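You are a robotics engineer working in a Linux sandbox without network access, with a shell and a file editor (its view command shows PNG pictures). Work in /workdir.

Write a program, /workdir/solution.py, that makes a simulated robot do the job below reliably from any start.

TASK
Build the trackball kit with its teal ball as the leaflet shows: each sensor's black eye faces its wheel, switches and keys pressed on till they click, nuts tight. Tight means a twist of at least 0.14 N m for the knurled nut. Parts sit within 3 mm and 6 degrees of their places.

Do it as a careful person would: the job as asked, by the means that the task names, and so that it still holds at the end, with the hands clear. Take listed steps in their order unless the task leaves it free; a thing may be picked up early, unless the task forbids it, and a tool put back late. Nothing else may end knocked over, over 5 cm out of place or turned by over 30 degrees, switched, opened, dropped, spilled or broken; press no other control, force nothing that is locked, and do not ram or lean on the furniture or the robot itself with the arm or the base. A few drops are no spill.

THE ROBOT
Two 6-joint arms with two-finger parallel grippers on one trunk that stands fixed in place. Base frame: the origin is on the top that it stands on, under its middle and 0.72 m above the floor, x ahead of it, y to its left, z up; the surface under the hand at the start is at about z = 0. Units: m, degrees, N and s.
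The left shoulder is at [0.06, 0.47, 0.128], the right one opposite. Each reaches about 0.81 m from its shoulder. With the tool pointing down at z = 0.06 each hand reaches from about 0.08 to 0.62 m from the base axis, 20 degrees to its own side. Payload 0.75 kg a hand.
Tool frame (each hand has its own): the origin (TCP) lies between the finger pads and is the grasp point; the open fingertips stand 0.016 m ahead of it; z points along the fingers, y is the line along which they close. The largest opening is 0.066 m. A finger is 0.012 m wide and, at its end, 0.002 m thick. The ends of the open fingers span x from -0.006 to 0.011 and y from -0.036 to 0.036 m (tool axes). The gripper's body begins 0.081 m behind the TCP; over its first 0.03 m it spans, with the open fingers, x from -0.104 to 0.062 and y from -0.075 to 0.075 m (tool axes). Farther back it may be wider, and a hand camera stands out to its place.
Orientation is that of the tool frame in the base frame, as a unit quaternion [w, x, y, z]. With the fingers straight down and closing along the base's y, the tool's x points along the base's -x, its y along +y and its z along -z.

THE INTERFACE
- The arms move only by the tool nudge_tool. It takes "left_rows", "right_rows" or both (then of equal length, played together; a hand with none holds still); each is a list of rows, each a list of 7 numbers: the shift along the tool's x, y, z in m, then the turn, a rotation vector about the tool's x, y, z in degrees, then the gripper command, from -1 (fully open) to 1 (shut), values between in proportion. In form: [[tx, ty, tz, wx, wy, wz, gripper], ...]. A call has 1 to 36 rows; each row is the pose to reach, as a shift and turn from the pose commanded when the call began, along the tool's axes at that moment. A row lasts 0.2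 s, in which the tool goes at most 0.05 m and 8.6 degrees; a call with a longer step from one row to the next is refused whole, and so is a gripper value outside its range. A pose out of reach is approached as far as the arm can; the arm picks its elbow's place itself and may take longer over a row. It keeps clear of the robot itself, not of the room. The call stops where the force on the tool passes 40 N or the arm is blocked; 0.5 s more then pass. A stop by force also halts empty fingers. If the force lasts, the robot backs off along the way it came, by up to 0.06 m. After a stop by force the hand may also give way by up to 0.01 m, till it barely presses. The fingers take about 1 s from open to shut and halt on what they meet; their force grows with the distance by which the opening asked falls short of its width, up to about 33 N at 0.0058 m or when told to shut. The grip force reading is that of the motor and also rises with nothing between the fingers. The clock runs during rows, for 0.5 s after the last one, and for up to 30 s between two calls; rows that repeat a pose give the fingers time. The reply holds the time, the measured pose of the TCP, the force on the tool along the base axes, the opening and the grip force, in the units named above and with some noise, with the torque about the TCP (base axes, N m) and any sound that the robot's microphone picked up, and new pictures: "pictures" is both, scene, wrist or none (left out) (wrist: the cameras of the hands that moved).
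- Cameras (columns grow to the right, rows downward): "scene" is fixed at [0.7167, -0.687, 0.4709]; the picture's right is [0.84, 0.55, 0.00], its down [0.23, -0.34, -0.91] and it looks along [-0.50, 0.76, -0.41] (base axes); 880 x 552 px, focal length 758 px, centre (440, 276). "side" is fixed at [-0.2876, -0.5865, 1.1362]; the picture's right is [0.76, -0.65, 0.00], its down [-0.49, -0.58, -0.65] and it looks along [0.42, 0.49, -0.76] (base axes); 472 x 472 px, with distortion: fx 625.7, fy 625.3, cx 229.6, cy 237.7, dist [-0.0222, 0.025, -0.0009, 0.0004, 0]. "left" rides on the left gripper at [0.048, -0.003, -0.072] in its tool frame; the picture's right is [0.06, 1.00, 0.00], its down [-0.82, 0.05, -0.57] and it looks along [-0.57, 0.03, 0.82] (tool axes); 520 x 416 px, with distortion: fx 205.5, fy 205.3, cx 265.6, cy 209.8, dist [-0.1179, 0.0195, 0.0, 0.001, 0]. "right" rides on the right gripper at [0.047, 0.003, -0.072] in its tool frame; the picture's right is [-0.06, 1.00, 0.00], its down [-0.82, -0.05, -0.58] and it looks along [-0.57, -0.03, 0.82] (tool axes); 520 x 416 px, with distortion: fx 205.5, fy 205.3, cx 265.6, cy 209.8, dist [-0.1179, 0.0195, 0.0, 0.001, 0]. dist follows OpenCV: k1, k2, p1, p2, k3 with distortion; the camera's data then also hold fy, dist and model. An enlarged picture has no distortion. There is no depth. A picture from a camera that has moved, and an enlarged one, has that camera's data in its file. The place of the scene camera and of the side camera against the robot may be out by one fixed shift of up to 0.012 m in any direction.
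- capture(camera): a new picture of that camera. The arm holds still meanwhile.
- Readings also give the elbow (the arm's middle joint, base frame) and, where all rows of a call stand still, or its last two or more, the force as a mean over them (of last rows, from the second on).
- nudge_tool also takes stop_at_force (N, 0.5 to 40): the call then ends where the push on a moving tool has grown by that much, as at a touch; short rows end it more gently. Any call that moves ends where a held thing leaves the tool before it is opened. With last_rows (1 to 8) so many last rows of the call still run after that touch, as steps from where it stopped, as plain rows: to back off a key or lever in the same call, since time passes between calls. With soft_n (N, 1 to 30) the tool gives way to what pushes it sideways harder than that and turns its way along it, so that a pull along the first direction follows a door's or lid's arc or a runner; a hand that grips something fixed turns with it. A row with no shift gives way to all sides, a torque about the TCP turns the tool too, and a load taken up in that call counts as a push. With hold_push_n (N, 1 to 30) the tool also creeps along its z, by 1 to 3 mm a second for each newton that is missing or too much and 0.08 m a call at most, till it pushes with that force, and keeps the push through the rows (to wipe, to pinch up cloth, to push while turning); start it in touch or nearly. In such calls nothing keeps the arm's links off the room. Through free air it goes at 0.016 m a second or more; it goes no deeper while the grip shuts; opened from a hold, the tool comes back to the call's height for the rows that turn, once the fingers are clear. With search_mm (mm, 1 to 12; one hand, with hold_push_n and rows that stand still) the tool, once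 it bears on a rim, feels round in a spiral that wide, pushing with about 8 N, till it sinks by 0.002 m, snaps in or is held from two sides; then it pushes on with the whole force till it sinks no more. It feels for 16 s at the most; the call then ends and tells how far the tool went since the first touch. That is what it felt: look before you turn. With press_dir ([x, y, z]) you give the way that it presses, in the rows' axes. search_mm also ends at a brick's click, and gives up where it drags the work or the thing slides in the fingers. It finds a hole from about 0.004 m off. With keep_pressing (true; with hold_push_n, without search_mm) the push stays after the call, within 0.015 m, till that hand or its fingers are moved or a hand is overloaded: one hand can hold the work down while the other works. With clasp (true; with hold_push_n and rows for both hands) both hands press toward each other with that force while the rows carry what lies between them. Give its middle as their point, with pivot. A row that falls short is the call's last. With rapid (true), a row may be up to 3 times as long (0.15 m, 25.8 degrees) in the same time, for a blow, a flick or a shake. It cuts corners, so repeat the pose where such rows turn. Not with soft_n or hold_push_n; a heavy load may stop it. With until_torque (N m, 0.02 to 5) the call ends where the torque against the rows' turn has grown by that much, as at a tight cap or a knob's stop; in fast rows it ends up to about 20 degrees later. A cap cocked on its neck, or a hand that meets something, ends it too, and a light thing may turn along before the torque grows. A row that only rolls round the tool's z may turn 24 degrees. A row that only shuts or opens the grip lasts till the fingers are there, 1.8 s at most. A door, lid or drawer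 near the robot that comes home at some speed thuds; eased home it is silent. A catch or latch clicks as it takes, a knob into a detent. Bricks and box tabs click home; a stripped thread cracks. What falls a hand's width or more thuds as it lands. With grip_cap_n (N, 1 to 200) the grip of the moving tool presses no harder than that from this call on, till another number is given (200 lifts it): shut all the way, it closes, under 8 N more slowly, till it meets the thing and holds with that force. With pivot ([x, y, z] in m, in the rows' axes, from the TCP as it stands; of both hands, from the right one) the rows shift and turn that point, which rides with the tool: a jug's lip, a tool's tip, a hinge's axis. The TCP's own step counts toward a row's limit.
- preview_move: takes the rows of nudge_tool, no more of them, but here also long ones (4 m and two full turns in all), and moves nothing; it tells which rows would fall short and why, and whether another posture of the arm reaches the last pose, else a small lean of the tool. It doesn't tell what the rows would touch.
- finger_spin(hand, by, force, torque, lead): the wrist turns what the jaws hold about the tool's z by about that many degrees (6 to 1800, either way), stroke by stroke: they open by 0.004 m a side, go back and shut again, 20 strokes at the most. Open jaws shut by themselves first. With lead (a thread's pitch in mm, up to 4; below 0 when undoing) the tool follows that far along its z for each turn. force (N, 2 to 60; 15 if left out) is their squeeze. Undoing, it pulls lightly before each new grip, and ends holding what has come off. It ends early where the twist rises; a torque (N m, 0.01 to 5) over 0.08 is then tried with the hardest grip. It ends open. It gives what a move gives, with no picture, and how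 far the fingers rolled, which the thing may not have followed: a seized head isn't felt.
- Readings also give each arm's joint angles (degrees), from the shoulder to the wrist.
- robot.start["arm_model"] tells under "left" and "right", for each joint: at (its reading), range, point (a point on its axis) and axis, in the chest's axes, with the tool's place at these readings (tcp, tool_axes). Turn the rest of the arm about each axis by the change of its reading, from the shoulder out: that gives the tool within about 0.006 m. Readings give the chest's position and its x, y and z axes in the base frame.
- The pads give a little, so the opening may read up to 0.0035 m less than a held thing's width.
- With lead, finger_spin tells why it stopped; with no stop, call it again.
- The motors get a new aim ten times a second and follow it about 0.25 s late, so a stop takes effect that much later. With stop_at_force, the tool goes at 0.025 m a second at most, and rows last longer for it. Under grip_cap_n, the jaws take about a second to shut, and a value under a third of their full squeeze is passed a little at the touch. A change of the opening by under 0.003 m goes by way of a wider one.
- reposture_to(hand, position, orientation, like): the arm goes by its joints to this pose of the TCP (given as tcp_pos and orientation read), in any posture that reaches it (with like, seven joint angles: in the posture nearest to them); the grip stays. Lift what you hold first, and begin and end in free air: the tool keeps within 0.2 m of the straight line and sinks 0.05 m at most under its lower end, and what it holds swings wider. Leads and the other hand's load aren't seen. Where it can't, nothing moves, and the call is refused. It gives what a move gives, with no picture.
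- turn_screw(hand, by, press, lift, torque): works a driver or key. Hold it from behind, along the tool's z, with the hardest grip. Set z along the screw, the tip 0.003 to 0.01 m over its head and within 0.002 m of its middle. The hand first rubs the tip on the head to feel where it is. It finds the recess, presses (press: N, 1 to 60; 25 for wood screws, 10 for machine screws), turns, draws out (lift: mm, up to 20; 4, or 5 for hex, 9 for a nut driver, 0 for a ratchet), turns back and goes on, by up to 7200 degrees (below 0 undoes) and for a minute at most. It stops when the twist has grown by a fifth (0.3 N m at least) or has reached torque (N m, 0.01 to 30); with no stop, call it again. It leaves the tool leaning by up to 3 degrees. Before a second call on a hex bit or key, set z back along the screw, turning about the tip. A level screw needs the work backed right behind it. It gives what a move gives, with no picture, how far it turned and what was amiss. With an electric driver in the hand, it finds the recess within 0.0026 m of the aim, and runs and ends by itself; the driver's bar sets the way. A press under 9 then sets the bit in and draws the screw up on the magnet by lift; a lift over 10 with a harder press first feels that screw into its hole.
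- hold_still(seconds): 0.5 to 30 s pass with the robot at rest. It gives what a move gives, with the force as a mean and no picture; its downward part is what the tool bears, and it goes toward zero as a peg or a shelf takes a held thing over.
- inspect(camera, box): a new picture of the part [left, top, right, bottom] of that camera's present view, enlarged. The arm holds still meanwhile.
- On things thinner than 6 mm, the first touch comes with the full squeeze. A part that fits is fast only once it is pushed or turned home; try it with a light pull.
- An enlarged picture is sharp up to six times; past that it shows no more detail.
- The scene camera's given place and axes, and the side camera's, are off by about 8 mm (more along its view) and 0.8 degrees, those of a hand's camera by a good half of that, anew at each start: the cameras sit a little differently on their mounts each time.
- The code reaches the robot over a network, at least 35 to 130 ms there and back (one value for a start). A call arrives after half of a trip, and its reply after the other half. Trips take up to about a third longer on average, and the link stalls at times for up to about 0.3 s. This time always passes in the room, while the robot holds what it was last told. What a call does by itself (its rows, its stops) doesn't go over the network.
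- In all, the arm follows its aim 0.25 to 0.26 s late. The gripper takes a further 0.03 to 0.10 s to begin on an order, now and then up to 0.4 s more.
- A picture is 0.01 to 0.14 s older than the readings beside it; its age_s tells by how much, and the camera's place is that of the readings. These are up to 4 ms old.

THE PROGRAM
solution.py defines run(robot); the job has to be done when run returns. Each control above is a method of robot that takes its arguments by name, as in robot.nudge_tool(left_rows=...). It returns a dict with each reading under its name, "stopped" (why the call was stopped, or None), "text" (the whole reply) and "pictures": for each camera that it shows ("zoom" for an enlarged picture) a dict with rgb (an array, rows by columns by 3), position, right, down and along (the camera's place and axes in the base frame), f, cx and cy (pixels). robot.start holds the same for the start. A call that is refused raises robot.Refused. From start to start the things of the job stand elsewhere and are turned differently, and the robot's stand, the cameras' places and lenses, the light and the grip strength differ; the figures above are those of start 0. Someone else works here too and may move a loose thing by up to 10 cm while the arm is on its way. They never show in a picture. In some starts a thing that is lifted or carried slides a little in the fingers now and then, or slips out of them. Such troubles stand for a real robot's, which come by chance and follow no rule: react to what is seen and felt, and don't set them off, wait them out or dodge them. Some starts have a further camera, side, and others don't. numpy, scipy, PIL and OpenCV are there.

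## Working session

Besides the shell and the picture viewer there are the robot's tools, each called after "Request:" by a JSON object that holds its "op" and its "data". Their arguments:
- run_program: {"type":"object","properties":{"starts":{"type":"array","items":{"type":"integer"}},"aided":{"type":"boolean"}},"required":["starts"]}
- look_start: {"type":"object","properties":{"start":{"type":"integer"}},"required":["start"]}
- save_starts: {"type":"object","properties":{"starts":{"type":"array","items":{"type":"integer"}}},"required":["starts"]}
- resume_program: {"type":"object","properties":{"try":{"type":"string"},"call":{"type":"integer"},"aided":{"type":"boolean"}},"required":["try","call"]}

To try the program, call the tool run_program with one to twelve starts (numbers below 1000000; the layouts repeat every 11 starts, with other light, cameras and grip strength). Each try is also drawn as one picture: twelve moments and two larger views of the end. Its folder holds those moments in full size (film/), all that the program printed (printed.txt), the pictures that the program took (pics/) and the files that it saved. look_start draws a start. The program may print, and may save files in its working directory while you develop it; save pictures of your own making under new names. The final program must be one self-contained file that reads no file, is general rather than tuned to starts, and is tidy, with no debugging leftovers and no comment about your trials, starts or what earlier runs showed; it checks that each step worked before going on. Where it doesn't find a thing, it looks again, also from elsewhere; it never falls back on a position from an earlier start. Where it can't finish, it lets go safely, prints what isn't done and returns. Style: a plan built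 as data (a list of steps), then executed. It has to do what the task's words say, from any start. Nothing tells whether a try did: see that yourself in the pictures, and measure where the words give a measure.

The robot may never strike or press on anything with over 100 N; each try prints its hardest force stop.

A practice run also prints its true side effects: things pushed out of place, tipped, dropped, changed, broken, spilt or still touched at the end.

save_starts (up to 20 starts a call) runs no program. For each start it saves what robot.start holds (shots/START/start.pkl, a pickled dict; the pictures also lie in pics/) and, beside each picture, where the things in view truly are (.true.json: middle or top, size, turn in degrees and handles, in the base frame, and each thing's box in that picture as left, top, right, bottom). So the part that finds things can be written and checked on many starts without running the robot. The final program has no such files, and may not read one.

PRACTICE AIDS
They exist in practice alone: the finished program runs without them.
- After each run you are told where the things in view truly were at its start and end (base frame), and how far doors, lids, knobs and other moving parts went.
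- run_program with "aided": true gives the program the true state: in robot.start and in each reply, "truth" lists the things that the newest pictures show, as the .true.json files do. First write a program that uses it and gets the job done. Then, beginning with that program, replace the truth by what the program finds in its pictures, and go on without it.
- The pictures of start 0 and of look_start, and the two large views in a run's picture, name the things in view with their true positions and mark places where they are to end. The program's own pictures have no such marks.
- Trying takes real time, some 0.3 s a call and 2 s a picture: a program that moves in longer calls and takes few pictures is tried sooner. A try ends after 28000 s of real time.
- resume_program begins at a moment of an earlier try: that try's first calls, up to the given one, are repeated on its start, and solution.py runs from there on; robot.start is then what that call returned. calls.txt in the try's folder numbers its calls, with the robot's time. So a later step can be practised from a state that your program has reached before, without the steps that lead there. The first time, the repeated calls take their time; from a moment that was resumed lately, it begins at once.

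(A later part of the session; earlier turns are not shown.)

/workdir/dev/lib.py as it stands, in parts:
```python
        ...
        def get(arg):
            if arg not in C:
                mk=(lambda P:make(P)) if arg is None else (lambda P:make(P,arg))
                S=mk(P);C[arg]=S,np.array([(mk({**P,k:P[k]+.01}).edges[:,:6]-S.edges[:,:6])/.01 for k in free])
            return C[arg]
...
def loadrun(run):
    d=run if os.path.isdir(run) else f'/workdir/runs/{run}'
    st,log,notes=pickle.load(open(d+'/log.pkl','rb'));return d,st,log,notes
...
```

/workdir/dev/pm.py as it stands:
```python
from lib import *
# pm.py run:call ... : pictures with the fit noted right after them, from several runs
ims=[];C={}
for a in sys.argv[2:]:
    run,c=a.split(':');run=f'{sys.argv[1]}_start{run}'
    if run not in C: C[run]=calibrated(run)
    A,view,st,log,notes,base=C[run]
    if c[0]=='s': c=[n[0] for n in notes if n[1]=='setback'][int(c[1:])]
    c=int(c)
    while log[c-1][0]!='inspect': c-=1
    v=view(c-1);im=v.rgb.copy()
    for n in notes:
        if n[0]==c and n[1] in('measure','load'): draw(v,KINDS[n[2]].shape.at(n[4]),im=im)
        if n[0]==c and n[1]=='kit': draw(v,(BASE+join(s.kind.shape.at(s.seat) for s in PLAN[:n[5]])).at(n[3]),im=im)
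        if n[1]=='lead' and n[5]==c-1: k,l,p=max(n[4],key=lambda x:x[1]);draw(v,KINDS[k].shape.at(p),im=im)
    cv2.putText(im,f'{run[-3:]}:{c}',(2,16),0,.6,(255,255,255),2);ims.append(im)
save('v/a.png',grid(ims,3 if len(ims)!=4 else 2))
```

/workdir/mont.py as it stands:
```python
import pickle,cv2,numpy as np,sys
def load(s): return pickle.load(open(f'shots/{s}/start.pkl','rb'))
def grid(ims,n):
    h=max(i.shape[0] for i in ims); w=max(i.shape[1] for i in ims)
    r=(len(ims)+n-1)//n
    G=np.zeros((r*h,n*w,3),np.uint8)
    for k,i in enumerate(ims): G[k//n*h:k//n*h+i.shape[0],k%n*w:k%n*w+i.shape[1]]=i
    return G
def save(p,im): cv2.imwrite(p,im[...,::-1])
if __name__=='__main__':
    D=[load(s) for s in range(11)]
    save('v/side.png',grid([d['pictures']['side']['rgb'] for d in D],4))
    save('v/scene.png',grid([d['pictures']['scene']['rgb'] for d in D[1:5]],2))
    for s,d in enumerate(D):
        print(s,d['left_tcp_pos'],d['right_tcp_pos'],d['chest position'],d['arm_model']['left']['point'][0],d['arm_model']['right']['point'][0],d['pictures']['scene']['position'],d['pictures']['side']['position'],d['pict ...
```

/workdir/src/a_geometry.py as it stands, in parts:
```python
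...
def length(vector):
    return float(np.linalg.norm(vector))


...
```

```bash
cd /workdir; cat src/i_routes.py; cat dev/lib.py dev/rec.py dev/ed.py
```

```text
# ---------------------------------------------------------------- choosing holds and routes

GAPS = (2.5, 4.5, 7.0)  # room beside a thing that the fingers may open to
RELAY_COST = 9.0  # of setting a thing down to take it anew, in the units of a hold's cost
RELAY_SPOTS = ((190, 0), (250, 60), (250, -60), (330, 200), (330, -200))


def fill(shape, counts):
    """Points throughout a shape whose solids have eight corners."""
    u, v, w = (part.ravel() for part in np.meshgrid(*(np.linspace(0, 1, count) for count in counts)))
    face = np.array([u * v, (1 - u) * v, (1 - u) * (1 - v), u * (1 - v)])
    return np.vstack([np.vstack([face * (1 - w), face * w]).T @ corners for corners, *_ in shape.solids])


def tip_points(opening):
    return fill(Shape((), finger_shape(opening).solids[::4]), (5, 3, 7))


def shank_points(opening):
    return fill(Shape((), finger_shape(opening).solids[1::4]), (7, 4, 6))


HAND_POINTS = fill(join(prism(span(*extent[:4]), *extent[4:], "robot") for extent in (
    (-27, 31, -64, 64, -81, -44), (-17, 17, -75, 75, -110, -81), (35, 62, -22, 22, -95, -70),
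    (-104, -30, -22, 22, -150, -95), (-35, 35, -35, 35, -230, -110))), (6, 11, 3))


class Relief:
    """The height of everything on the table: exact for the fingertips, and ever wider for the rest of the hand."""

    def __init__(self, shape, clutter, padding=8):
        self.exact = np.zeros_like(clutter)
        for corners, *_ in sorted(shape.solids, key=lambda solid: solid[0][:, 2].max()):
            cv2.fillConvexPoly(self.exact, cv2.convexHull(cells(corners)), float(corners[:, 2].max()))
        self.widened = cv2.dilate(self.exact, disc(3))
        self.padded = cv2.dilate(self.exact, disc(padding)) + 6
        self.clutter = clutter

    @staticmethod
    def headroom(heights, poses, points):
        """For each pose, the least height of the points over the map."""
        placings = (carry(pose, points) for pose in poses)
        return np.array([(placed[:, 2] - heights.T[tuple(cells(placed).T)]).min() for placed in placings])

    def room(self, tools, width):
        """For each tool pose: the widest free gap beside a thing of that width, and a cost for what is near."""
        gaps, cost = np.zeros(len(tools)), 12.0 * (self.headroom(self.clutter, tools, HAND_POINTS) < 15)
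        free = np.flatnonzero(self.headroom(self.padded, tools, HAND_POINTS) > 0)
        cost[free] += 3.0 * (self.headroom(self.widened, tools[free], shank_points(width)) < 1)
        for gap in GAPS:
            points = np.vstack([tip_points(width + 2 * gap), shank_points(width + 2 * gap)])
            free = free[self.headroom(self.exact, tools[free], points) > 1]
            gaps[free] = gap
            cost[free] += 4.0 * (self.headroom(self.clutter, tools[free], points) < 0)
        return gaps, np.where(gaps > 0, cost + 0.15 * (GAPS[-1] - gaps) ** 2, np.inf)


@dataclass
class Stay:
    """A thing at one pose. For each arm and hold: the cost, the best symmetry, and the gap that is free."""
    pose: np.ndarray
    where: str
    cost: np.ndarray
    symmetry: np.ndarray
    gap: np.ndarray


def assess(arms, relief, kind, pose, where, steepest=50.0, lean_cost=1.0):
    tools = pose @ kind.symmetries[:, None] @ kind.grips
    lean = np.degrees(np.arccos(np.clip(-tools[..., 2, 2], -1, 1)))
    cost, gaps = np.full((len(arms), *lean.shape), np.inf), np.zeros(lean.shape)
    upright = (lean < steepest) & (np.abs(tools[..., 2, 1]) < 0.3)
    for arm, own in zip(arms, cost):
        if upright.any():
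            leeway = np.minimum(arm.leeway(tools[upright]), arm.leeway(shift(z=45) @ tools[upright]))
            twist = np.abs(arm.angles_for(tools[upright])[:, [3, 5]]) @ [0.5, 0.25]
            own[upright] = np.where(leeway > 3, 40 / (np.abs(leeway) + 4) + twist, np.inf)
    for width in np.unique(kind.widths):
        chosen = np.isfinite(cost).any(0) & (kind.widths == width)
        gaps[chosen], crowding = relief.room(tools[chosen], width)
        cost[:, chosen] += crowding + lean_cost * (lean[chosen] / 15) ** 1.3
    best = cost.argmin(1)
    return Stay(pose, where, cost.min(1), best, gaps[best, np.arange(len(kind.grips))])


@dataclass
class Route:
    """How to take a thing and where to put it: on its "seat" or, to take it anew, in a "slot" or on the "table"."""
    arm: Arm
    grip: np.ndarray
    width: float
    gaps: tuple
    target: np.ndarray
    end: str
    cost: float


def free_spots(relief, kind, wishes):
    """For each wished place on the table, a roomy one near it."""
    space = cv2.distanceTransform(np.uint8(relief.exact + relief.clutter == 0), cv2.DIST_L2, 3)
    places = np.argwhere(space > kind.radius + 12)
    roominess = np.minimum(space[tuple(places.T)], kind.radius + 55)
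    places = places[:, ::-1] + MAP_CORNER
    return sorted({tuple(places[(np.linalg.norm(places - wish, axis=1) - 2 * roominess).argmin()]) for wish in wishes})


def table_stays(arms, bench, thing):
    """The thing set down in every steady way on some free places; a leaning hand would topple a standing sensor."""
    kind, relief, stays = thing.kind, Relief(bench.shape(without=thing), bench.clutter, padding=15), []
    for spot, rest in itertools.product(free_spots(relief, kind, RELAY_SPOTS), kind.steady_rests):
        upright = rest[2, 2] > 0.999
        steepest = 20 if upright and kind is SENSORS else 50
        stays += [assess(arms, relief, kind, shift(*spot) @ spin(z=yaw) @ rest, "table", steepest)
                  for yaw in np.arange(0, 360 / kind.fold if upright else 360, 30)]
    return stays


def kit_stay(arms, bench, thing, step, end, turn=0):
    seat = bench.base @ shift(z=step.drop) @ step.seat @ spin(z=turn)
    relief = Relief(bench.shape(without=thing) + thing.kind.shape.at(seat), bench.clutter)
    return assess(arms, relief, thing.kind, seat, end, step.steepest, lean_cost=6.0)


def plan_route(arms, bench, thing, step):
    """The first leg of the cheapest way to the step's seat, with the thing put down between if need be."""
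    kind = thing.kind
    raised = shift(z=max(0.0, 0.5 - thing.shape.corners()[:, 2].min())) @ thing.pose
    here = assess(arms, Relief(bench.shape(), bench.clutter), kind, raised, "start")
    goal = kit_stay(arms, bench, thing, step, "seat")
    stays, onward = [goal], goal.cost[None]
    if (here.cost + goal.cost).min() > RELAY_COST + 5:
        stays += table_stays(arms, bench, thing)
        stays += [kit_stay(arms, bench, thing, later, "slot", turn)
                  for later in PLAN[PLAN.index(step):] if later.kind is SENSORS for turn in (0, 180)]
        costs = np.array([stay.cost for stay in stays[1:]])
        for _ in range(4):
            remaining = RELAY_COST + (costs + onward.min(0)).min((1, 2), keepdims=True)
            onward = np.concatenate([goal.cost[None], costs + remaining])
    total = here.cost + onward
    index, *hold = np.unravel_index(total.argmin(), total.shape)
    hold, there = tuple(hold), stays[index]
    first, second = kind.symmetries[here.symmetry[hold]], kind.symmetries[there.symmetry[hold]]
    return Route(arms[hold[0]], first @ kind.grips[hold[1]], kind.widths[hold[1]], (here.gap[hold], there.gap[hold]),
                 there.pose @ second @ inverse(first), there.where, total.min())
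import sys,glob,pickle,os
sys.path.insert(0,'/workdir')
for _f in sorted(glob.glob('/workdir/src/*.py')): exec(compile(open(_f).read(),_f,'exec'))
from mont import grid,save,load
np.set_printoptions(suppress=True,linewidth=200,precision=2)
def campose(p):
    R=np.array([p['right'],p['down'],p['along']]).T;u,_,v=np.linalg.svd(R)
    return frame(u@v,np.array(p['position'])*1e3)
def draw(view,shape,blockers=Shape(),im=None,col=(255,0,255),s=1):
    im=cv2.resize(view.photo.rgb,None,fx=s,fy=s,interpolation=cv2.INTER_CUBIC) if im is None else im
    for u in edge_samples(view,shape,blockers,most=3000)[1]:
        x,y=np.round((u+.5)*s-.5).astype(int);im[y,x]=col
    return im
def bundle(make,P,items,free,dev,rounds=(4,3,2,1.5,1.1,1.1),sig=2.0,verbose=False):
    """items: list of [[(view,arg,blockers)],pose,prior]"""
    P=dict(P);P0=dict(P)
    for sg in rounds:
        n=len(free);H=np.eye(n)/sig**2;g=np.array([(P0[k]-P[k])/sig**2 for k in free]);C={}
        def get(arg):
            if arg not in C:
                mk=(lambda P:make(P)) if arg is None else (lambda P:make(P,arg))
                S=mk(P);C[arg]=S,np.array([(mk({**P,k:P[k]+.01}).edges[:,:6]-S.edges[:,:6])/.01 for k in free])
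            return C[arg]
        qs=[]
        for it in items:
            f=refine([(v,get(a)[0],b) for v,a,b in it[0]],it[1],dev,prior=it[2],blurs=(sg*1.5,sg));it[1]=f.pose;qs.append(f.quality)
            A=[];B=[];w=[];r=[]
            for v,a,b in it[0]:
                S,D=get(a);Sp=S.at(f.pose);W=Sp.edges[:,13].copy();Sp.edges[:,13]=np.arange(len(W))
                pts,pix,nor,idx=edge_samples(v,Sp,b,most=2000);idx=idx.astype(int)
                if len(pts)<9: continue
                e=Sp.edges[idx];t=(np.linalg.norm(pts-e[:,:3],axis=1)/np.linalg.norm(e[:,3:6]-e[:,:3],axis=1))[None,:,None]
                d=(D[:,idx,:3]*(1-t)+D[:,idx,3:]*t)@f.pose[:3,:3].T
                J=pixel_rates(v,pts,nor,f.pose[:3,3]);fo,tr=match_edges(*edge_profiles(v,pix,nor,int(3*sg+3)),np.zeros(len(pts)),sg)
                A.append(J);B.append((d*J[None,:,:3]).sum(2).T);w.append(tr*W[idx]*.1);r.append(fo)
            if not A: continue
            A,B,w,r=map(np.concatenate,(A,B,w,r));St=np.diag(dev**-2.)
            Haa=np.linalg.inv(A.T*w@A+St);Hab=A.T*w@B
            H+=B.T*w@B-Hab.T@Haa@Hab;g+=B.T*w@r-Hab.T@Haa@(A.T*w@r-St@twist_between(it[2],f.pose))
        d=np.linalg.solve(H,g)
        for k,x in zip(free,d): P[k]+=x
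        if verbose: print(sg,'q',np.round(np.mean(qs),3),np.round(min(qs),2),'step',np.round(abs(d).max(),2))
    sd=np.sqrt(np.diag(np.linalg.inv(H)))
    print('q',np.round(np.mean(qs),2),np.round(min(qs),2),{k:round(float(v),2) for k,v in P.items()},'loose',{k:round(float(s),2) for k,s in zip(free,sd) if s>.15})
    return P
import json
View.rgb=property(lambda s:s.photo.rgb)
def loadrun(run):
    d=run if os.path.isdir(run) else f'/workdir/runs/{run}'
    st,log,notes=pickle.load(open(d+'/log.pkl','rb'));return d,st,log,notes
def runpics(d,log):
    """index of call -> picture with rgb loader"""
    files=sorted(f for f in glob.glob(d+'/pics/*_zoom.png'));files.sort(key=lambda f:int(os.path.basename(f).split('_')[0]))
    idx=[i for i,l in enumerate(log) if l[0]=='inspect']
    files=files[len(files)-len(idx):]
    return dict(zip(idx,files))
def getpic(log,files,i):
    p=dict(log[i][2]['pictures']['zoom']);p['rgb']=cv2.imread(files[i])[...,::-1].copy();return p
def plot(curves,w=300,h=260,title=''):
    im=np.full((h,w,3),255,np.uint8);P=np.vstack([np.c_[x,y] for x,y in curves]);lo,hi=P.min(0),P.max(0)
    cols=[(220,0,0),(0,150,0),(0,0,255),(200,140,0),(160,0,200),(0,170,190),(0,0,0)]
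    for k,(x,y) in enumerate(curves):
        p=(np.c_[x,y]-lo)/np.maximum(hi-lo,1e-9)*[w-20,-(h-35)]+[10,h-10];cv2.polylines(im,[np.int32(p)],False,cols[k%7],1,cv2.LINE_AA)
    cv2.putText(im,f'{title} y {lo[1]:.2f}..{hi[1]:.2f}',(4,14),0,.45,(0,0,0));cv2.rectangle(im,(0,0),(w-1,h-1),(0,0,0));return im
class Rb: pass
def replay(run):
    """arms and a function giving the view of call i"""
    d,st,log,notes=loadrun(run);F=runpics(d,log);r=Rb();r.start=st;A={h:Arm(r,h) for h in('left','right')}
    def view(i):
        a=A[log[i][1]['camera']];a.read(next((log[j][2] for j in range(i,-1,-1) if 'left_tcp_pos' in log[j][2]),st));return a.framed(View(getpic(log,F,i),a))
    return A,view,st,log,notes
D57=np.array([1,1,1,57.3,57.3,57.3])
def NOTE(*a): pass
TN={'trackball base':'base','slotted roller':'slotted roller','idler roller':'idler','wheel sensor':'sensor','top plate':'top plate','thumb wheel ring':'ring','resin ball':'teal ball','switch board':'switch board','wrist rest':'wrist rest','knurled nut':'nut','key switch':'switch','key cap':'key'}
KINDS={k.name:k for k in [s.kind for s in PLAN]+[BASES,RACKS]}
def calibrated(run):
    A,view,st,log,notes=replay(run);c=[n for n in notes if n[1]=='calib'][-1]
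    for a,x in zip(A.values(),c[4]): a.offsets,a.stand,a.mount,a.table_tone=x
    return A,view,st,log,notes,c[3]


import pickle, time, traceback
class Recorder:
    def __init__(s,robot): s._r=robot; s.start=robot.start; s.Refused=robot.Refused; s.log=[]; s.notes=[]
    def __getattr__(s,name):
        def call(**kw):
            r=getattr(s._r,name)(**kw)
            s.log.append((name,kw,{k:(v if k!='pictures' else {c:{a:b for a,b in p.items() if a!='rgb'} for c,p in v.items()}) for k,v in r.items()}))
            return r
        return call
    def note(s,*a): s.notes.append((len(s.log),)+a)
def NOTE(*a): REC.note(*a)
_vi=View.__init__
def _vinit(s,*a): _vi(s,*a);s.call=len(REC.log)-1
View.__init__=_vinit
_run=run
def run(robot):
    global REC
    REC=Recorder(robot);t0=time.process_time()
    try: _run(REC)
    except Exception: print(traceback.format_exc()[-250:])
    finally:
        st={k:(v if k!='pictures' else {c:{a:b for a,b in p.items() if a!='rgb'} for c,p in v.items()}) for k,v in robot.start.items()}
        import resource;REC.note('cpu',round(time.process_time()-t0),resource.getrusage(0).ru_maxrss//1024)
        pickle.dump((st,REC.log,REC.notes),open('log.pkl','wb'))
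def sub(f,a,b):
    import glob
    f=glob.glob(f'/workdir/src/{f}_*.py')[0] if len(f)==1 else f
    s=open(f).read();assert s.count(a)==1,(f,a,s.count(a));open(f,'w').write(s.replace(a,b))
def cut(f,a,b,new):
    import glob
    f=glob.glob(f'/workdir/src/{f}_*.py')[0] if len(f)==1 else f
    s=open(f).read();assert s.count(a)==1,(f,a,s.count(a));i=s.index(a);j=s.index(b,i+1) if b else len(s);open(f,'w').write(s[:i]+new+s[j:])
```

```bash
cd /workdir/dev; python3 lg.py 030_start275 "yellow key,red key,yellow switch"; cat ../runs/030_start275/printed.txt
```

```text
== yellow switch left c3 w14 g7.0 7.0  @474; meas 0.75 z2.2 [0.3 0.8 2.1 -1.5 -1.5 0.3] @479; meas 0.77 z1.1 [0.5 -0.4 -1.1 -0.7 -0.3 0.1] @481; meas 0.77 z0.8 [0.5 0.1 -0.3 0.2 -0.1 -0.1] @486; grasp [-0.2 0.2 -0.3 0.3 0.3 0.2]; shut 12.9; load 0.79 [0.1 0.2 0.2 -0.1 1.4 -0.4] @493; kit 0.73 [-0.1 0.4 -0.2 0.2 -0.4 -0.2]; load 0.78 [0.2 0.2 -0.4 -0.1 1.0 -0.6] @500; kit 0.71 [-0.4 -0.1 0.1 0.1 0.1 0.0]; sink p0(1.0 -1.0 9.9); p0(0.8 -0.3 8.3); p0(0.9 -0.5 6.7); p0(0.8 -0.8 5.5); p0(0.4 0.2 3.3); p0(0.5 -0.3 1.8); p0(0.7 -0.4 0.7); p2(0.8 -0.6 0.7); p4(0.8 -0.6 0.7); p6(0.9 -0.6 0.7); load 0.78 [0.3 0.3 -0.7 -0.4 0.9 -0.7] @512; INFO left 1.1 snap; press 7 0.8 0.1 1.1  F2.2 -3.8 13.3; kit 0.72 [0.6 -0.7 -0.5 -0.1 0.2 0.4]; meas 0.75 z25.0 [0.0 0.7 2.2 0.5 -0.3 -0.8] @519; SEATED [-0.7 0.1 2.2 0.3 0.4 -0.8]; 
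== red key left c2 w26 g7.0 7.0  @519; meas 0.86 z-0.3 [0.3 0.6 -0.5 -1.1 -1.7 -0.0] @522; meas 0.82 z-0.7 [0.3 0.2 -0.4 0.3 1.5 0.1] @524; meas 0.80 z-0.3 [0.1 0.1 0.4 -0.0 0.1 0.0] @529; grasp [-0.4 0.2 0.2 -0.5 -1.7 -0.0]; shut 24.9; load 0.72 [1.2 0.1 -0.5 -0.0 4.8 0.1] @535; kit 0.67 [0.0 0.2 -0.2 0.1 -0.2 0.1]; load 0.77 [0.9 0.2 -0.3 -0.4 5.1 -0.2] @541; kit 0.68 [0.2 -0.1 0.2 0.0 0.0 -0.0]; sink p0(-0.3 -0.4 10.7); p0(-0.2 0.8 8.0); p0(-0.3 -0.1 6.4); p0(-0.4 0.6 3.9); p0(-0.2 0.1 1.9); p0(-0.2 0.2 0.6); p2(-0.2 0.3 0.6); p4(-0.2 0.3 0.7); p6(-0.2 0.3 0.7); load 0.78 [0.9 0.1 -0.2 0.1 5.4 -0.4] @552; INFO left 0.6 snap; press 7 -0.4 0.7 0.6  F1.6 -3.3 15.3; kit 0.71 [-0.5 0.1 0.1 0.0 -0.3 0.0]; meas 0.74 z36.3 [-0.0 -0.5 -1.1 1.9 -1.0 0.3] @559; SEATED [0.5 -0.0 -1.1 1.1 1.9 0.2]; 
== yellow key right c3 w26 g7.0 7.0  @559; meas 0.83 z-0.8 [1.0 0.1 -0.9 1.9 -0.6 -0.5] @565; meas 0.72 z-1.1 [-0.0 0.2 -0.4 0.4 -0.8 -0.4] @567; meas 0.73 z-1.0 [0.1 0.1 0.1 0.4 0.2 0.4] @573; grasp [-0.1 -0.3 -0.4 -1.1 0.2 -0.3]; shut 25.0; load 0.75 [-1.5 -0.1 -0.7 0.1 2.3 0.2] @579; kit 0.72 [0.1 -0.7 -0.3 0.1 -0.2 -0.2]; load 0.75 [-1.5 -0.1 -0.7 -0.2 2.2 0.0] @584; kit 0.69 [0.2 -0.1 -0.1 0.2 0.0 0.1]; sink p2(0.3 1.4 13.5); p0(0.2 -0.0 9.9); p0(0.8 1.6 8.4); p0(-0.3 1.2 7.0); p2(0.7 1.5 6.5); p4(0.9 1.7 6.1); p6(0.5 1.3 6.1); load 0.76 [-1.5 -0.0 -0.7 -0.4 2.4 0.0] @593; INFO left 6.1 ; load 0.75 [-1.6 -0.0 -0.6 -0.3 2.2 0.1] @599; kit 0.40 [-0.0 0.2 0.1 -0.2 -0.1 -0.4]; SETBACK the base is not where it was seen @600; INFO follow 0.2 -0.4 -0.7 -0.1 -0.0 0.0 -0.0; INFO follow 0.2 -0.5 -0.8 -0.2 -0.0 0.0 -0.0; sink p2(-0.2 2.4 15.8); p4(-0.1 2.0 15.7); 
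== yellow key right c3 w26 g7.0 7.0  @616; meas 0.81 z17.4 [-0.3 -0.3 1.1 -1.0 0.5 -0.3] @619; meas 0.74 z17.3 [-0.0 -0.1 -0.1 -0.7 0.6 -0.0] @621; meas 0.65 z16.5 [0.4 0.5 -0.8 -0.2 -0.1 0.2] @625; grasp [0.3 0.2 0.3 0.9 -0.6 0.0]; shut 25.1; load 0.75 [0.2 0.0 -0.1 -0.8 3.3 -0.1] @632; kit 0.43 [0.3 -0.6 -0.3 -0.1 -0.4 -0.4]; load 0.76 [0.1 0.0 -0.1 -0.6 3.1 -0.1] @637; kit 0.42 [0.2 1.4 -0.3 -0.2 0.3 -0.9]; SETBACK the base is not where it was seen @638; INFO follow 0.2 -0.1 -0.9 -0.4 -0.0 0.0 -0.0; INFO follow 0.2 -0.2 -0.9 -0.4 -0.0 -0.0 -0.0; sink p2(0.5 2.8 16.2); p4(0.5 2.7 16.2); 
== yellow key right c3 w26 g7.0 7.0  @654; meas 0.82 z17.3 [0.1 -0.1 1.0 -0.2 0.1 -0.3] @657; meas 0.73 z17.4 [-0.3 -0.5 0.1 -0.7 0.5 -0.1] @659; meas 0.66 z16.3 [0.6 0.8 -1.1 -0.1 -0.1 0.2] @664; grasp [0.3 -0.5 0.6 0.4 -0.4 -0.1]; shut 25.1; load 0.76 [-0.5 0.0 -0.5 -0.6 2.6 -0.1] @670; kit 0.41 [-0.6 -2.1 -0.2 -0.3 -0.4 -0.5]; SETBACK the base is not where it was seen @671; INFO follow 0.2 -0.2 -0.6 -0.4 -0.0 0.0 -0.0; INFO follow 0.2 -0.3 -0.7 -0.4 -0.0 0.0 -0.0; sink p2(1.5 2.7 16.4); p4(1.4 2.6 16.4); 
== yellow key right c3 w26 g7.0 7.0  @687; meas 0.82 z17.3 [-0.3 -0.1 0.9 -0.1 0.0 -0.2] @690; meas 0.72 z17.1 [0.1 -0.4 -0.2 -0.5 0.2 -0.1] @692; meas 0.65 z16.5 [0.5 0.5 -0.6 -0.2 -0.1 0.0] @696; grasp [0.7 -0.6 -0.6 0.7 -0.4 -0.3]; shut 25.1; load 0.75 [-0.4 0.0 -0.4 -0.5 3.1 -0.3] @704; kit 0.44 [-0.0 0.2 -0.4 0.1 -0.3 -0.5]; load 0.75 [-0.5 -0.0 -0.3 -0.3 2.8 -0.3] @709; kit 0.42 [0.3 -0.8 0.6 -0.2 -0.1 -0.1]; sink p0(-0.7 0.1 8.0); p0(0.4 -0.2 6.4); p0(0.4 0.1 4.7); p0(0.5 -0.1 3.3); p0(-0.0 0.3 0.9); p2(0.2 0.1 0.1); p4(0.2 0.1 0.0); p6(0.2 0.1 0.1); load 0.75 [-0.5 -0.0 -0.2 -0.3 2.9 -0.3] @719; INFO left 0.0 ; press 7 0.5 -0.2 0.1  F2.9 2.8 13.3; press 10 0.7 -0.1 0.3  F0.5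 -1.2 15.7; press 14 1.0 -0.2 0.4  F3.2 5.7 19.3; press 7 -0.4 0.4 0.3  F-0.7 -1.4 14.2; press 10 -0.3 0.4 0.3  F0.5 0.8 16.8; press 14 -0.4 0.3 0.3  F-0.2 -0.6 18.7; kit 0.69 [-0.2 -0.1 -0.3 0.0 0.3 0.2]; meas 0.70 z36.4 [0.0 0.4 -0.9 -1.2 -0.6 0.1] @738; SEATED [-0.4 0.0 -0.9 0.6 -1.2 0.1]; SETBACK the yellow key has not clicked home @738; INFO follow 0.4 -0.8 0.6 -0.2 -0.0 0.0 -0.0; INFO follow 0.4 -0.0 -0.1 -0.1 -0.0 -0.0 -0.0; 
== yellow key left c3 w26 g7.0 7.0  @745; meas 0.79 z39.0 [-0.2 0.5 2.6 -0.1 0.8 0.1] @749; meas 0.68 z38.8 [0.2 0.4 -0.2 3.1 0.0 0.3] @751; meas 0.74 z38.3 [-0.0 0.2 -0.5 -0.3 0.1 -0.1] @757; grasp [-0.0 -0.2 -0.4 -2.4 0.5 0.1]; shut 25.2; load 0.83 [0.2 0.1 -1.6 -0.6 2.9 0.2] @767; kit 0.46 [0.2 0.3 -0.6 0.2 -0.2 -0.1]; load 0.76 [0.4 0.2 -1.7 -0.8 4.5 0.1] @773; kit 0.53 [0.4 -0.3 0.1 0.1 0.1 0.3]; sink p2(-0.6 0.5 11.1); p0(-1.0 1.5 7.2); p0(-0.5 1.6 5.5); p0(-0.3 1.3 3.4); p2(-0.1 1.3 2.8); p2(0.2 1.1 1.6); p4(0.2 1.0 1.6); p6(0.2 0.9 1.6); load 0.79 [-0.1 0.1 -1.3 -0.5 5.2 -0.1] @783; INFO left 1.2 ; press 7 0.3 0.3 1.1  F1.1 0.0 10.3; press 10 0.5 0.4 1.3  F2.8 -5.0 15.4; press 14 0.4 0.7 1.0  F2.2 -2.5 16.2; press 7 -1.1 0.1 0.2  F2.0 -4.8 14.3; press 10 -1.1 0.2 0.2  F-0.3 0.2 16.4; press 14 -1.0 0.3 0.2  F1.0 -2.2 20.4; kit 0.66 [-0.2 0.7 -0.3 -0.3 -0.1 -0.3]; meas 0.73 z39.2 [1.0 0.0 2.6 2.6 0.0 0.4] @803; SEATED [0.0 1.1 2.6 0.0 2.6 0.3]; SETBACK the yellow key has not clicked home @803; INFO follow 0.4 -0.6 -0.4 -0.3 -0.0 0.0 0.0; INFO follow 0.4 0.0 0.1 -0.2 -0.0 0.0 -0.0; CPU 90.0 224.0; 
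setback: the base is not where it was seen
setback: the base is not where it was seen
setback: the base is not where it was seen
setback: the yellow key has not clicked home
setback: the yellow key has not clicked home
not done: yellow key, top plate, first nut, second nut, ring, ball, wrist rest
```

```bash
cd /workdir/dev; python3 lg.py 030_start277 "sensor"; cat ../runs/030_start277/printed.txt
```

```text
== first sensor left c11 w18 g7.0 7.0  @170; meas 0.72 z0.5 [-0.7 0.7 0.4 -0.2 0.0 0.1] @174; meas 0.69 z0.5 [-0.1 -0.1 0.0 0.0 -0.1 -0.0] @176; meas 0.69 z0.4 [0.1 0.1 -0.1 0.0 0.0 -0.2] @181; grasp [0.4 0.0 0.2 -0.1 -0.3 0.1]; shut 17.1; load 0.75 [0.4 0.3 0.2 -0.4 0.5 -0.2] @188; kit 0.79 [-0.2 -0.6 0.1 0.1 -0.2 0.1]; load 0.76 [1.3 0.4 -0.1 -0.6 1.9 -0.3] @197; kit 0.74 [-0.1 0.2 0.4 0.1 -0.0 -0.0]; sink p0(-1.1 0.6 13.7); p0(0.1 -0.5 9.3); p0(0.0 -0.4 5.4); p0(0.2 -1.0 3.2); p0(0.1 -1.2 0.7); p2(0.2 -1.4 0.6); p4(0.2 -1.3 0.5); p6(0.2 -1.3 0.5); load 0.73 [0.6 0.4 -0.2 -0.7 0.4 -0.3] @207; INFO left 0.4 ; kit 0.76 [-0.0 -0.1 -0.2 -0.0 -0.0 0.0]; meas 0.65 z16.3 [0.2 -0.5 0.2 -0.2 0.6 0.1] @213; SEATED [0.5 0.2 0.2 -0.5 -0.2 0.1]; 
== second sensor left c4 w18 g7.0 7.0  @214; meas 0.00 z1.5 [12.5 -8.8 1.4 0.1 0.1 -0.1] @218; SETBACK the sensor is not where it was seen @218; INFO follow 0.5 0.0 0.7 -0.1 -0.0 0.0 -0.0; INFO follow 0.5 -0.1 -0.1 -0.1 -0.0 -0.0 -0.0; INFO follow 0.5 0.2 -0.4 -0.3 -0.0 0.0 -0.0; INFO follow 0.5 -0.0 -0.1 -0.2 -0.0 -0.0 -0.0; SETBACK no sensor was found @395; INFO follow 0.5 -0.4 0.1 -0.3 -0.0 0.0 -0.0; INFO follow 0.5 0.0 0.1 -0.2 -0.0 0.0 0.0; INFO follow 0.5 0.0 0.0 -0.2 -0.0 0.0 0.0; INFO follow 0.5 0.0 0.0 -0.2 -0.0 0.0 -0.0; SETBACK no sensor was found @557; INFO follow 0.5 0.0 -0.3 -0.1 -0.0 0.0 -0.0; INFO follow 0.5 0.1 0.0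 -0.0 -0.0 0.0 0.0; INFO follow 0.5 -0.0 0.0 -0.1 -0.0 0.0 -0.0; INFO follow 0.6 0.1 -0.0 -0.0 -0.0 0.0 -0.0; SETBACK no sensor was found @714; INFO follow 0.5 -0.1 0.4 -0.2 -0.0 0.0 0.0; INFO follow 0.5 0.0 -0.0 -0.2 -0.0 -0.0 -0.0; INFO follow 0.5 -0.1 -0.1 -0.3 -0.0 0.0 0.0; INFO follow 0.5 0.0 0.0 -0.2 -0.0 -0.0 -0.0; SETBACK no sensor was found @876; INFO follow 0.5 0.1 0.5 -0.1 -0.0 0.0 -0.0; INFO follow 0.5 0.0 0.1 0.0 -0.0 0.0 -0.0; CPU 269.0 213.0; 
setback: the sensor is not where it was seen
setback: no sensor was found
setback: no sensor was found
setback: no sensor was found
setback: no sensor was found
not done: second sensor, first roller, second roller, idler, switch board, red switch, yellow switch, red key, yellow key, top plate, first nut, second nut, ring, ball, wrist rest
```

```bash
cd /workdir/dev; python3 pm.py 030 275:585 275:600 275:633 275:710 275:737 275:768; python3 - <<'E'
from lib import *
d,st,log,notes=loadrun('030_start275')
for i,l in enumerate(log):
    if l[2].get('heard'): print(i+1,l[0],l[2]['heard'],l[2].get('time'))
E
```

```text
464 nudge_tool snap 543.9
508 nudge_tool snap 591.5
548 nudge_tool snap 630.0
594 nudge_tool snap 682.1
```

View /workdir/dev/v/a.png

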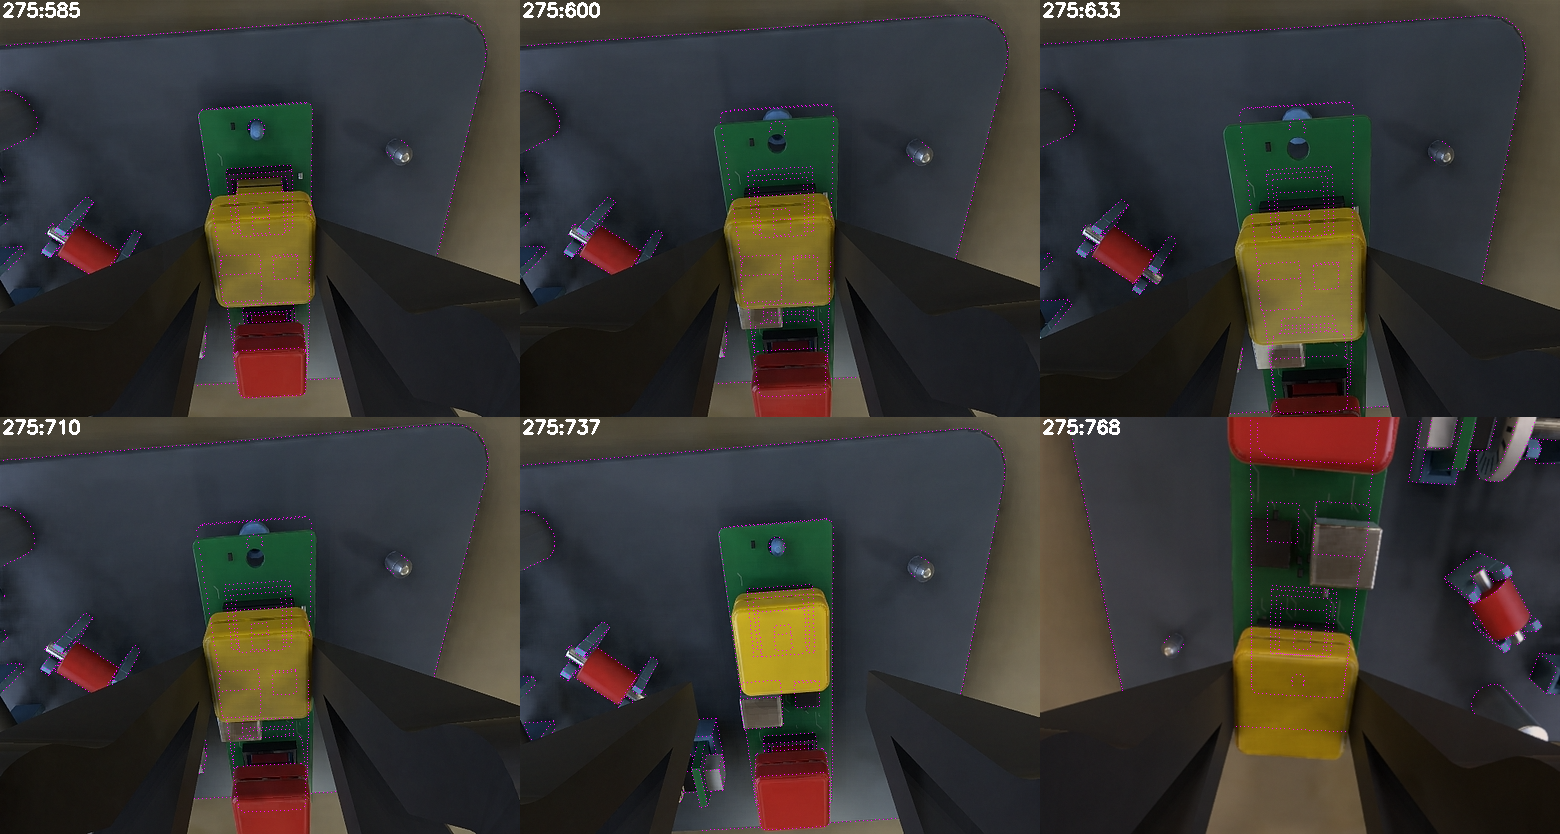

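```bash
cd /workdir/dev; cat pk.py; python3 - <<'E'
from lib import *
d,st,log,notes=loadrun('030_start277')
for n in notes:
    if n[1]=='lead' and length(n[2][:2]-[219,382])<70: print(n[0],n[2],round(n[3]),[(k,round(l,2),np.round(p[:3,3])) for k,l,p in n[4] if k=='sensor' or l>.25],n[5])
    if n[1]=='loose': print(n[0],[(k,round(l,2),np.round(p[:2,3])) for k,l,p in n[2]])
E
```

```text
from lib import *
# pk.py run:start:call:kind ...
ims=[]
for a in sys.argv[1:]:
    r,s,c,k=a.split(':');A,view,st,log,notes,base=calibrated(f'{r}_start{s}');v=view(int(c)-1);im=v.rgb.copy()
    for n in notes:
        if n[1]=='lead' and n[5]==int(c)-1:
            for kk,l,p in n[4]:
                if k in kk: draw(v,KINDS[kk].shape.at(p),im=im);cv2.putText(im,f'{s}:{c} {kk} {l:.2f}',(2,16),0,.6,(255,255,255),2)
    ims.append(im)
save('v/a.png',grid(ims,3))
170 [('rack', np.float64(0.57), array([270., 251.])), ('slotted roller', np.float64(0.63), array([230., 246.])), ('slotted roller', np.float64(0.63), array([270., 251.])), ('idler', np.float64(0.5), array([310., 256.])), ('yellow key', 0.87, array([ 201., -186.])), ('red key', 0.85, array([ 488., -265.])), ('ring', np.float64(0.8), array([411., 353.])), ('red switch', 0.8, array([ 236., -122.])), ('yellow switch', 0.79, array([ 311., -293.])), ('teal ball', 0.78, array([ 264., -188.])), ('sensor', 0.78, array([315., 343.])), ('top plate', np.float64(0.75), array([412., 165.])), ('wrist rest', np.float64(0.74), array([ 343., -179.])), ('switch board', np.float64(0.72), array([121., -31.])), ('sensor', 0.65, array([177., 288.])), ('nut', np.float64(0.58), array([120., 142.])), ('nut', np.float64(0.54), array([109.,  86.]))]
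237 [215.5 380.   12. ] 17 [('sensor', 0.16, array([206., 395.,   6.]))] 236
238 [215.73 380.27  12.  ] 19 [('sensor', 0.16, array([207., 395.,   6.]))] 237
239 [215.5 380.5  12. ] 20 [('sensor', 0.17, array([221., 381.,  -3.]))] 238
338 [214.5 381.5  12. ] 16 [('sensor', 0.15, array([206., 395.,   6.]))] 332
366 [213.  378.5  12. ] 20 [('sensor', 0.19, array([220., 381.,  -3.]))] 361
395 [214.5 379.   12. ] 21 [('sensor', 0.18, array([221., 381.,  -3.]))] 391
395 [('rack', np.float64(0.55), array([270., 251.])), ('slotted roller', np.float64(0.57), array([230., 246.])), ('slotted roller', np.float64(0.61), array([270., 251.])), ('idler', np.float64(0.54), array([309., 256.])), ('yellow key', 0.86, array([ 201., -186.])), ('red key', 0.85, array([ 489., -264.])), ('switch board', np.float64(0.81), array([121., -31.])), ('red switch', 0.81, array([ 236., -122.])), ('yellow switch', 0.8, array([ 312., -294.])), ('ring', np.float64(0.8), array([411., 354.])), ('teal ball', 0.76, array([ 264., -188.])), ('top plate', np.float64(0.76), array([412., 165.])), ('wrist rest', np.float64(0.74), array([ 343., -179.])), ('nut', np.float64(0.56), array([120., 142.])), ('nut', np.float64(0.54), array([109.,  86.]))]
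515 [214.5 379.   12. ] 16 [('sensor', 0.16, array([206., 395.,   5.]))] 508
538 [213.43 377.43  12.  ] 18 [('sensor', 0.17, array([221., 381.,  -4.]))] 531
557 [213.5 377.5  12. ] 19 [('sensor', 0.18, array([207., 396.,   3.]))] 554
557 [('rack', np.float64(0.65), array([270., 251.])), ('slotted roller', np.float64(0.6), array([230., 246.])), ('slotted roller', np.float64(0.63), array([270., 250.])), ('idler', np.float64(0.53), array([309., 256.])), ('yellow key', 0.87, array([ 201., -185.])), ('red key', 0.85, array([ 488., -265.])), ('yellow switch', 0.8, array([ 312., -294.])), ('ring', np.float64(0.8), array([411., 354.])), ('red switch', 0.8, array([ 235., -122.])), ('teal ball', 0.77, array([ 264., -188.])), ('top plate', np.float64(0.74), array([412., 165.])), ('wrist rest', np.float64(0.74), array([ 344., -179.])), ('switch board', np.float64(0.72), array([121., -31.])), ('nut', np.float64(0.59), array([119., 141.])), ('nut', np.float64(0.55), array([109.,  86.]))]
679 [214.5 380.   12. ] 17 [('sensor', 0.16, array([207., 395.,   6.]))] 678
697 [215. 380.  12.] 19 [('sensor', 0.18, array([221., 381.,  -4.]))] 694
714 [215.26 380.74  12.  ] 19 [('sensor', 0.19, array([221., 381.,  -3.]))] 713
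714 [('rack', np.float64(0.57), array([270., 251.])), ('slotted roller', np.float64(0.59), array([230., 246.])), ('slotted roller', np.float64(0.61), array([270., 251.])), ('idler', np.float64(0.58), array([309., 256.])), ('yellow key', 0.87, array([ 201., -185.])), ('red key', 0.85, array([ 488., -265.])), ('yellow switch', 0.81, array([ 312., -293.])), ('ring', np.float64(0.8), array([411., 354.])), ('red switch', 0.79, array([ 236., -122.])), ('teal ball', 0.77, array([ 264., -188.])), ('switch board', np.float64(0.76), array([121., -31.])), ('top plate', np.float64(0.75), array([412., 164.])), ('wrist rest', np.float64(0.74), array([ 343., -179.])), ('nut', np.float64(0.58), array([120., 141.])), ('nut', np.float64(0.55), array([109.,  86.]))]
815 [213.5 381.5  12. ] 16 [('sensor', 0.15, array([206., 395.,   6.]))] 808
845 [213. 379.  12.] 20 [('sensor', 0.18, array([207., 396.,   5.]))] 842
876 [212.5 378.5  12. ] 21 [('sensor', 0.18, array([207., 396.,   5.]))] 873
876 [('rack', np.float64(0.54), array([270., 251.])), ('slotted roller', np.float64(0.63), array([230., 246.])), ('slotted roller', np.float64(0.62), array([270., 251.])), ('idler', np.float64(0.5), array([309., 256.])), ('yellow key', 0.87, array([ 202., -185.])), ('red key', 0.85, array([ 488., -265.])), ('switch board', np.float64(0.81), array([121., -31.])), ('ring', np.float64(0.81), array([411., 353.])), ('yellow switch', 0.8, array([ 312., -293.])), ('red switch', 0.79, array([ 236., -122.])), ('top plate', np.float64(0.77), array([412., 164.])), ('teal ball', 0.75, array([ 264., -188.])), ('wrist rest', np.float64(0.73), array([ 343., -180.])), ('nut', np.float64(0.56), array([120., 142.])), ('nut', np.float64(0.56), array([109.,  86.]))]
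```

```bash
cd /workdir/dev; python3 pk.py 030:277:237:sensor 030:277:239:sensor 030:277:333:sensor; ls ../runs/030_start277 | head -20
```

```text
calls.txt
clutter.png
film
film.png
log.pkl
pics
printed.txt
solution.py
```

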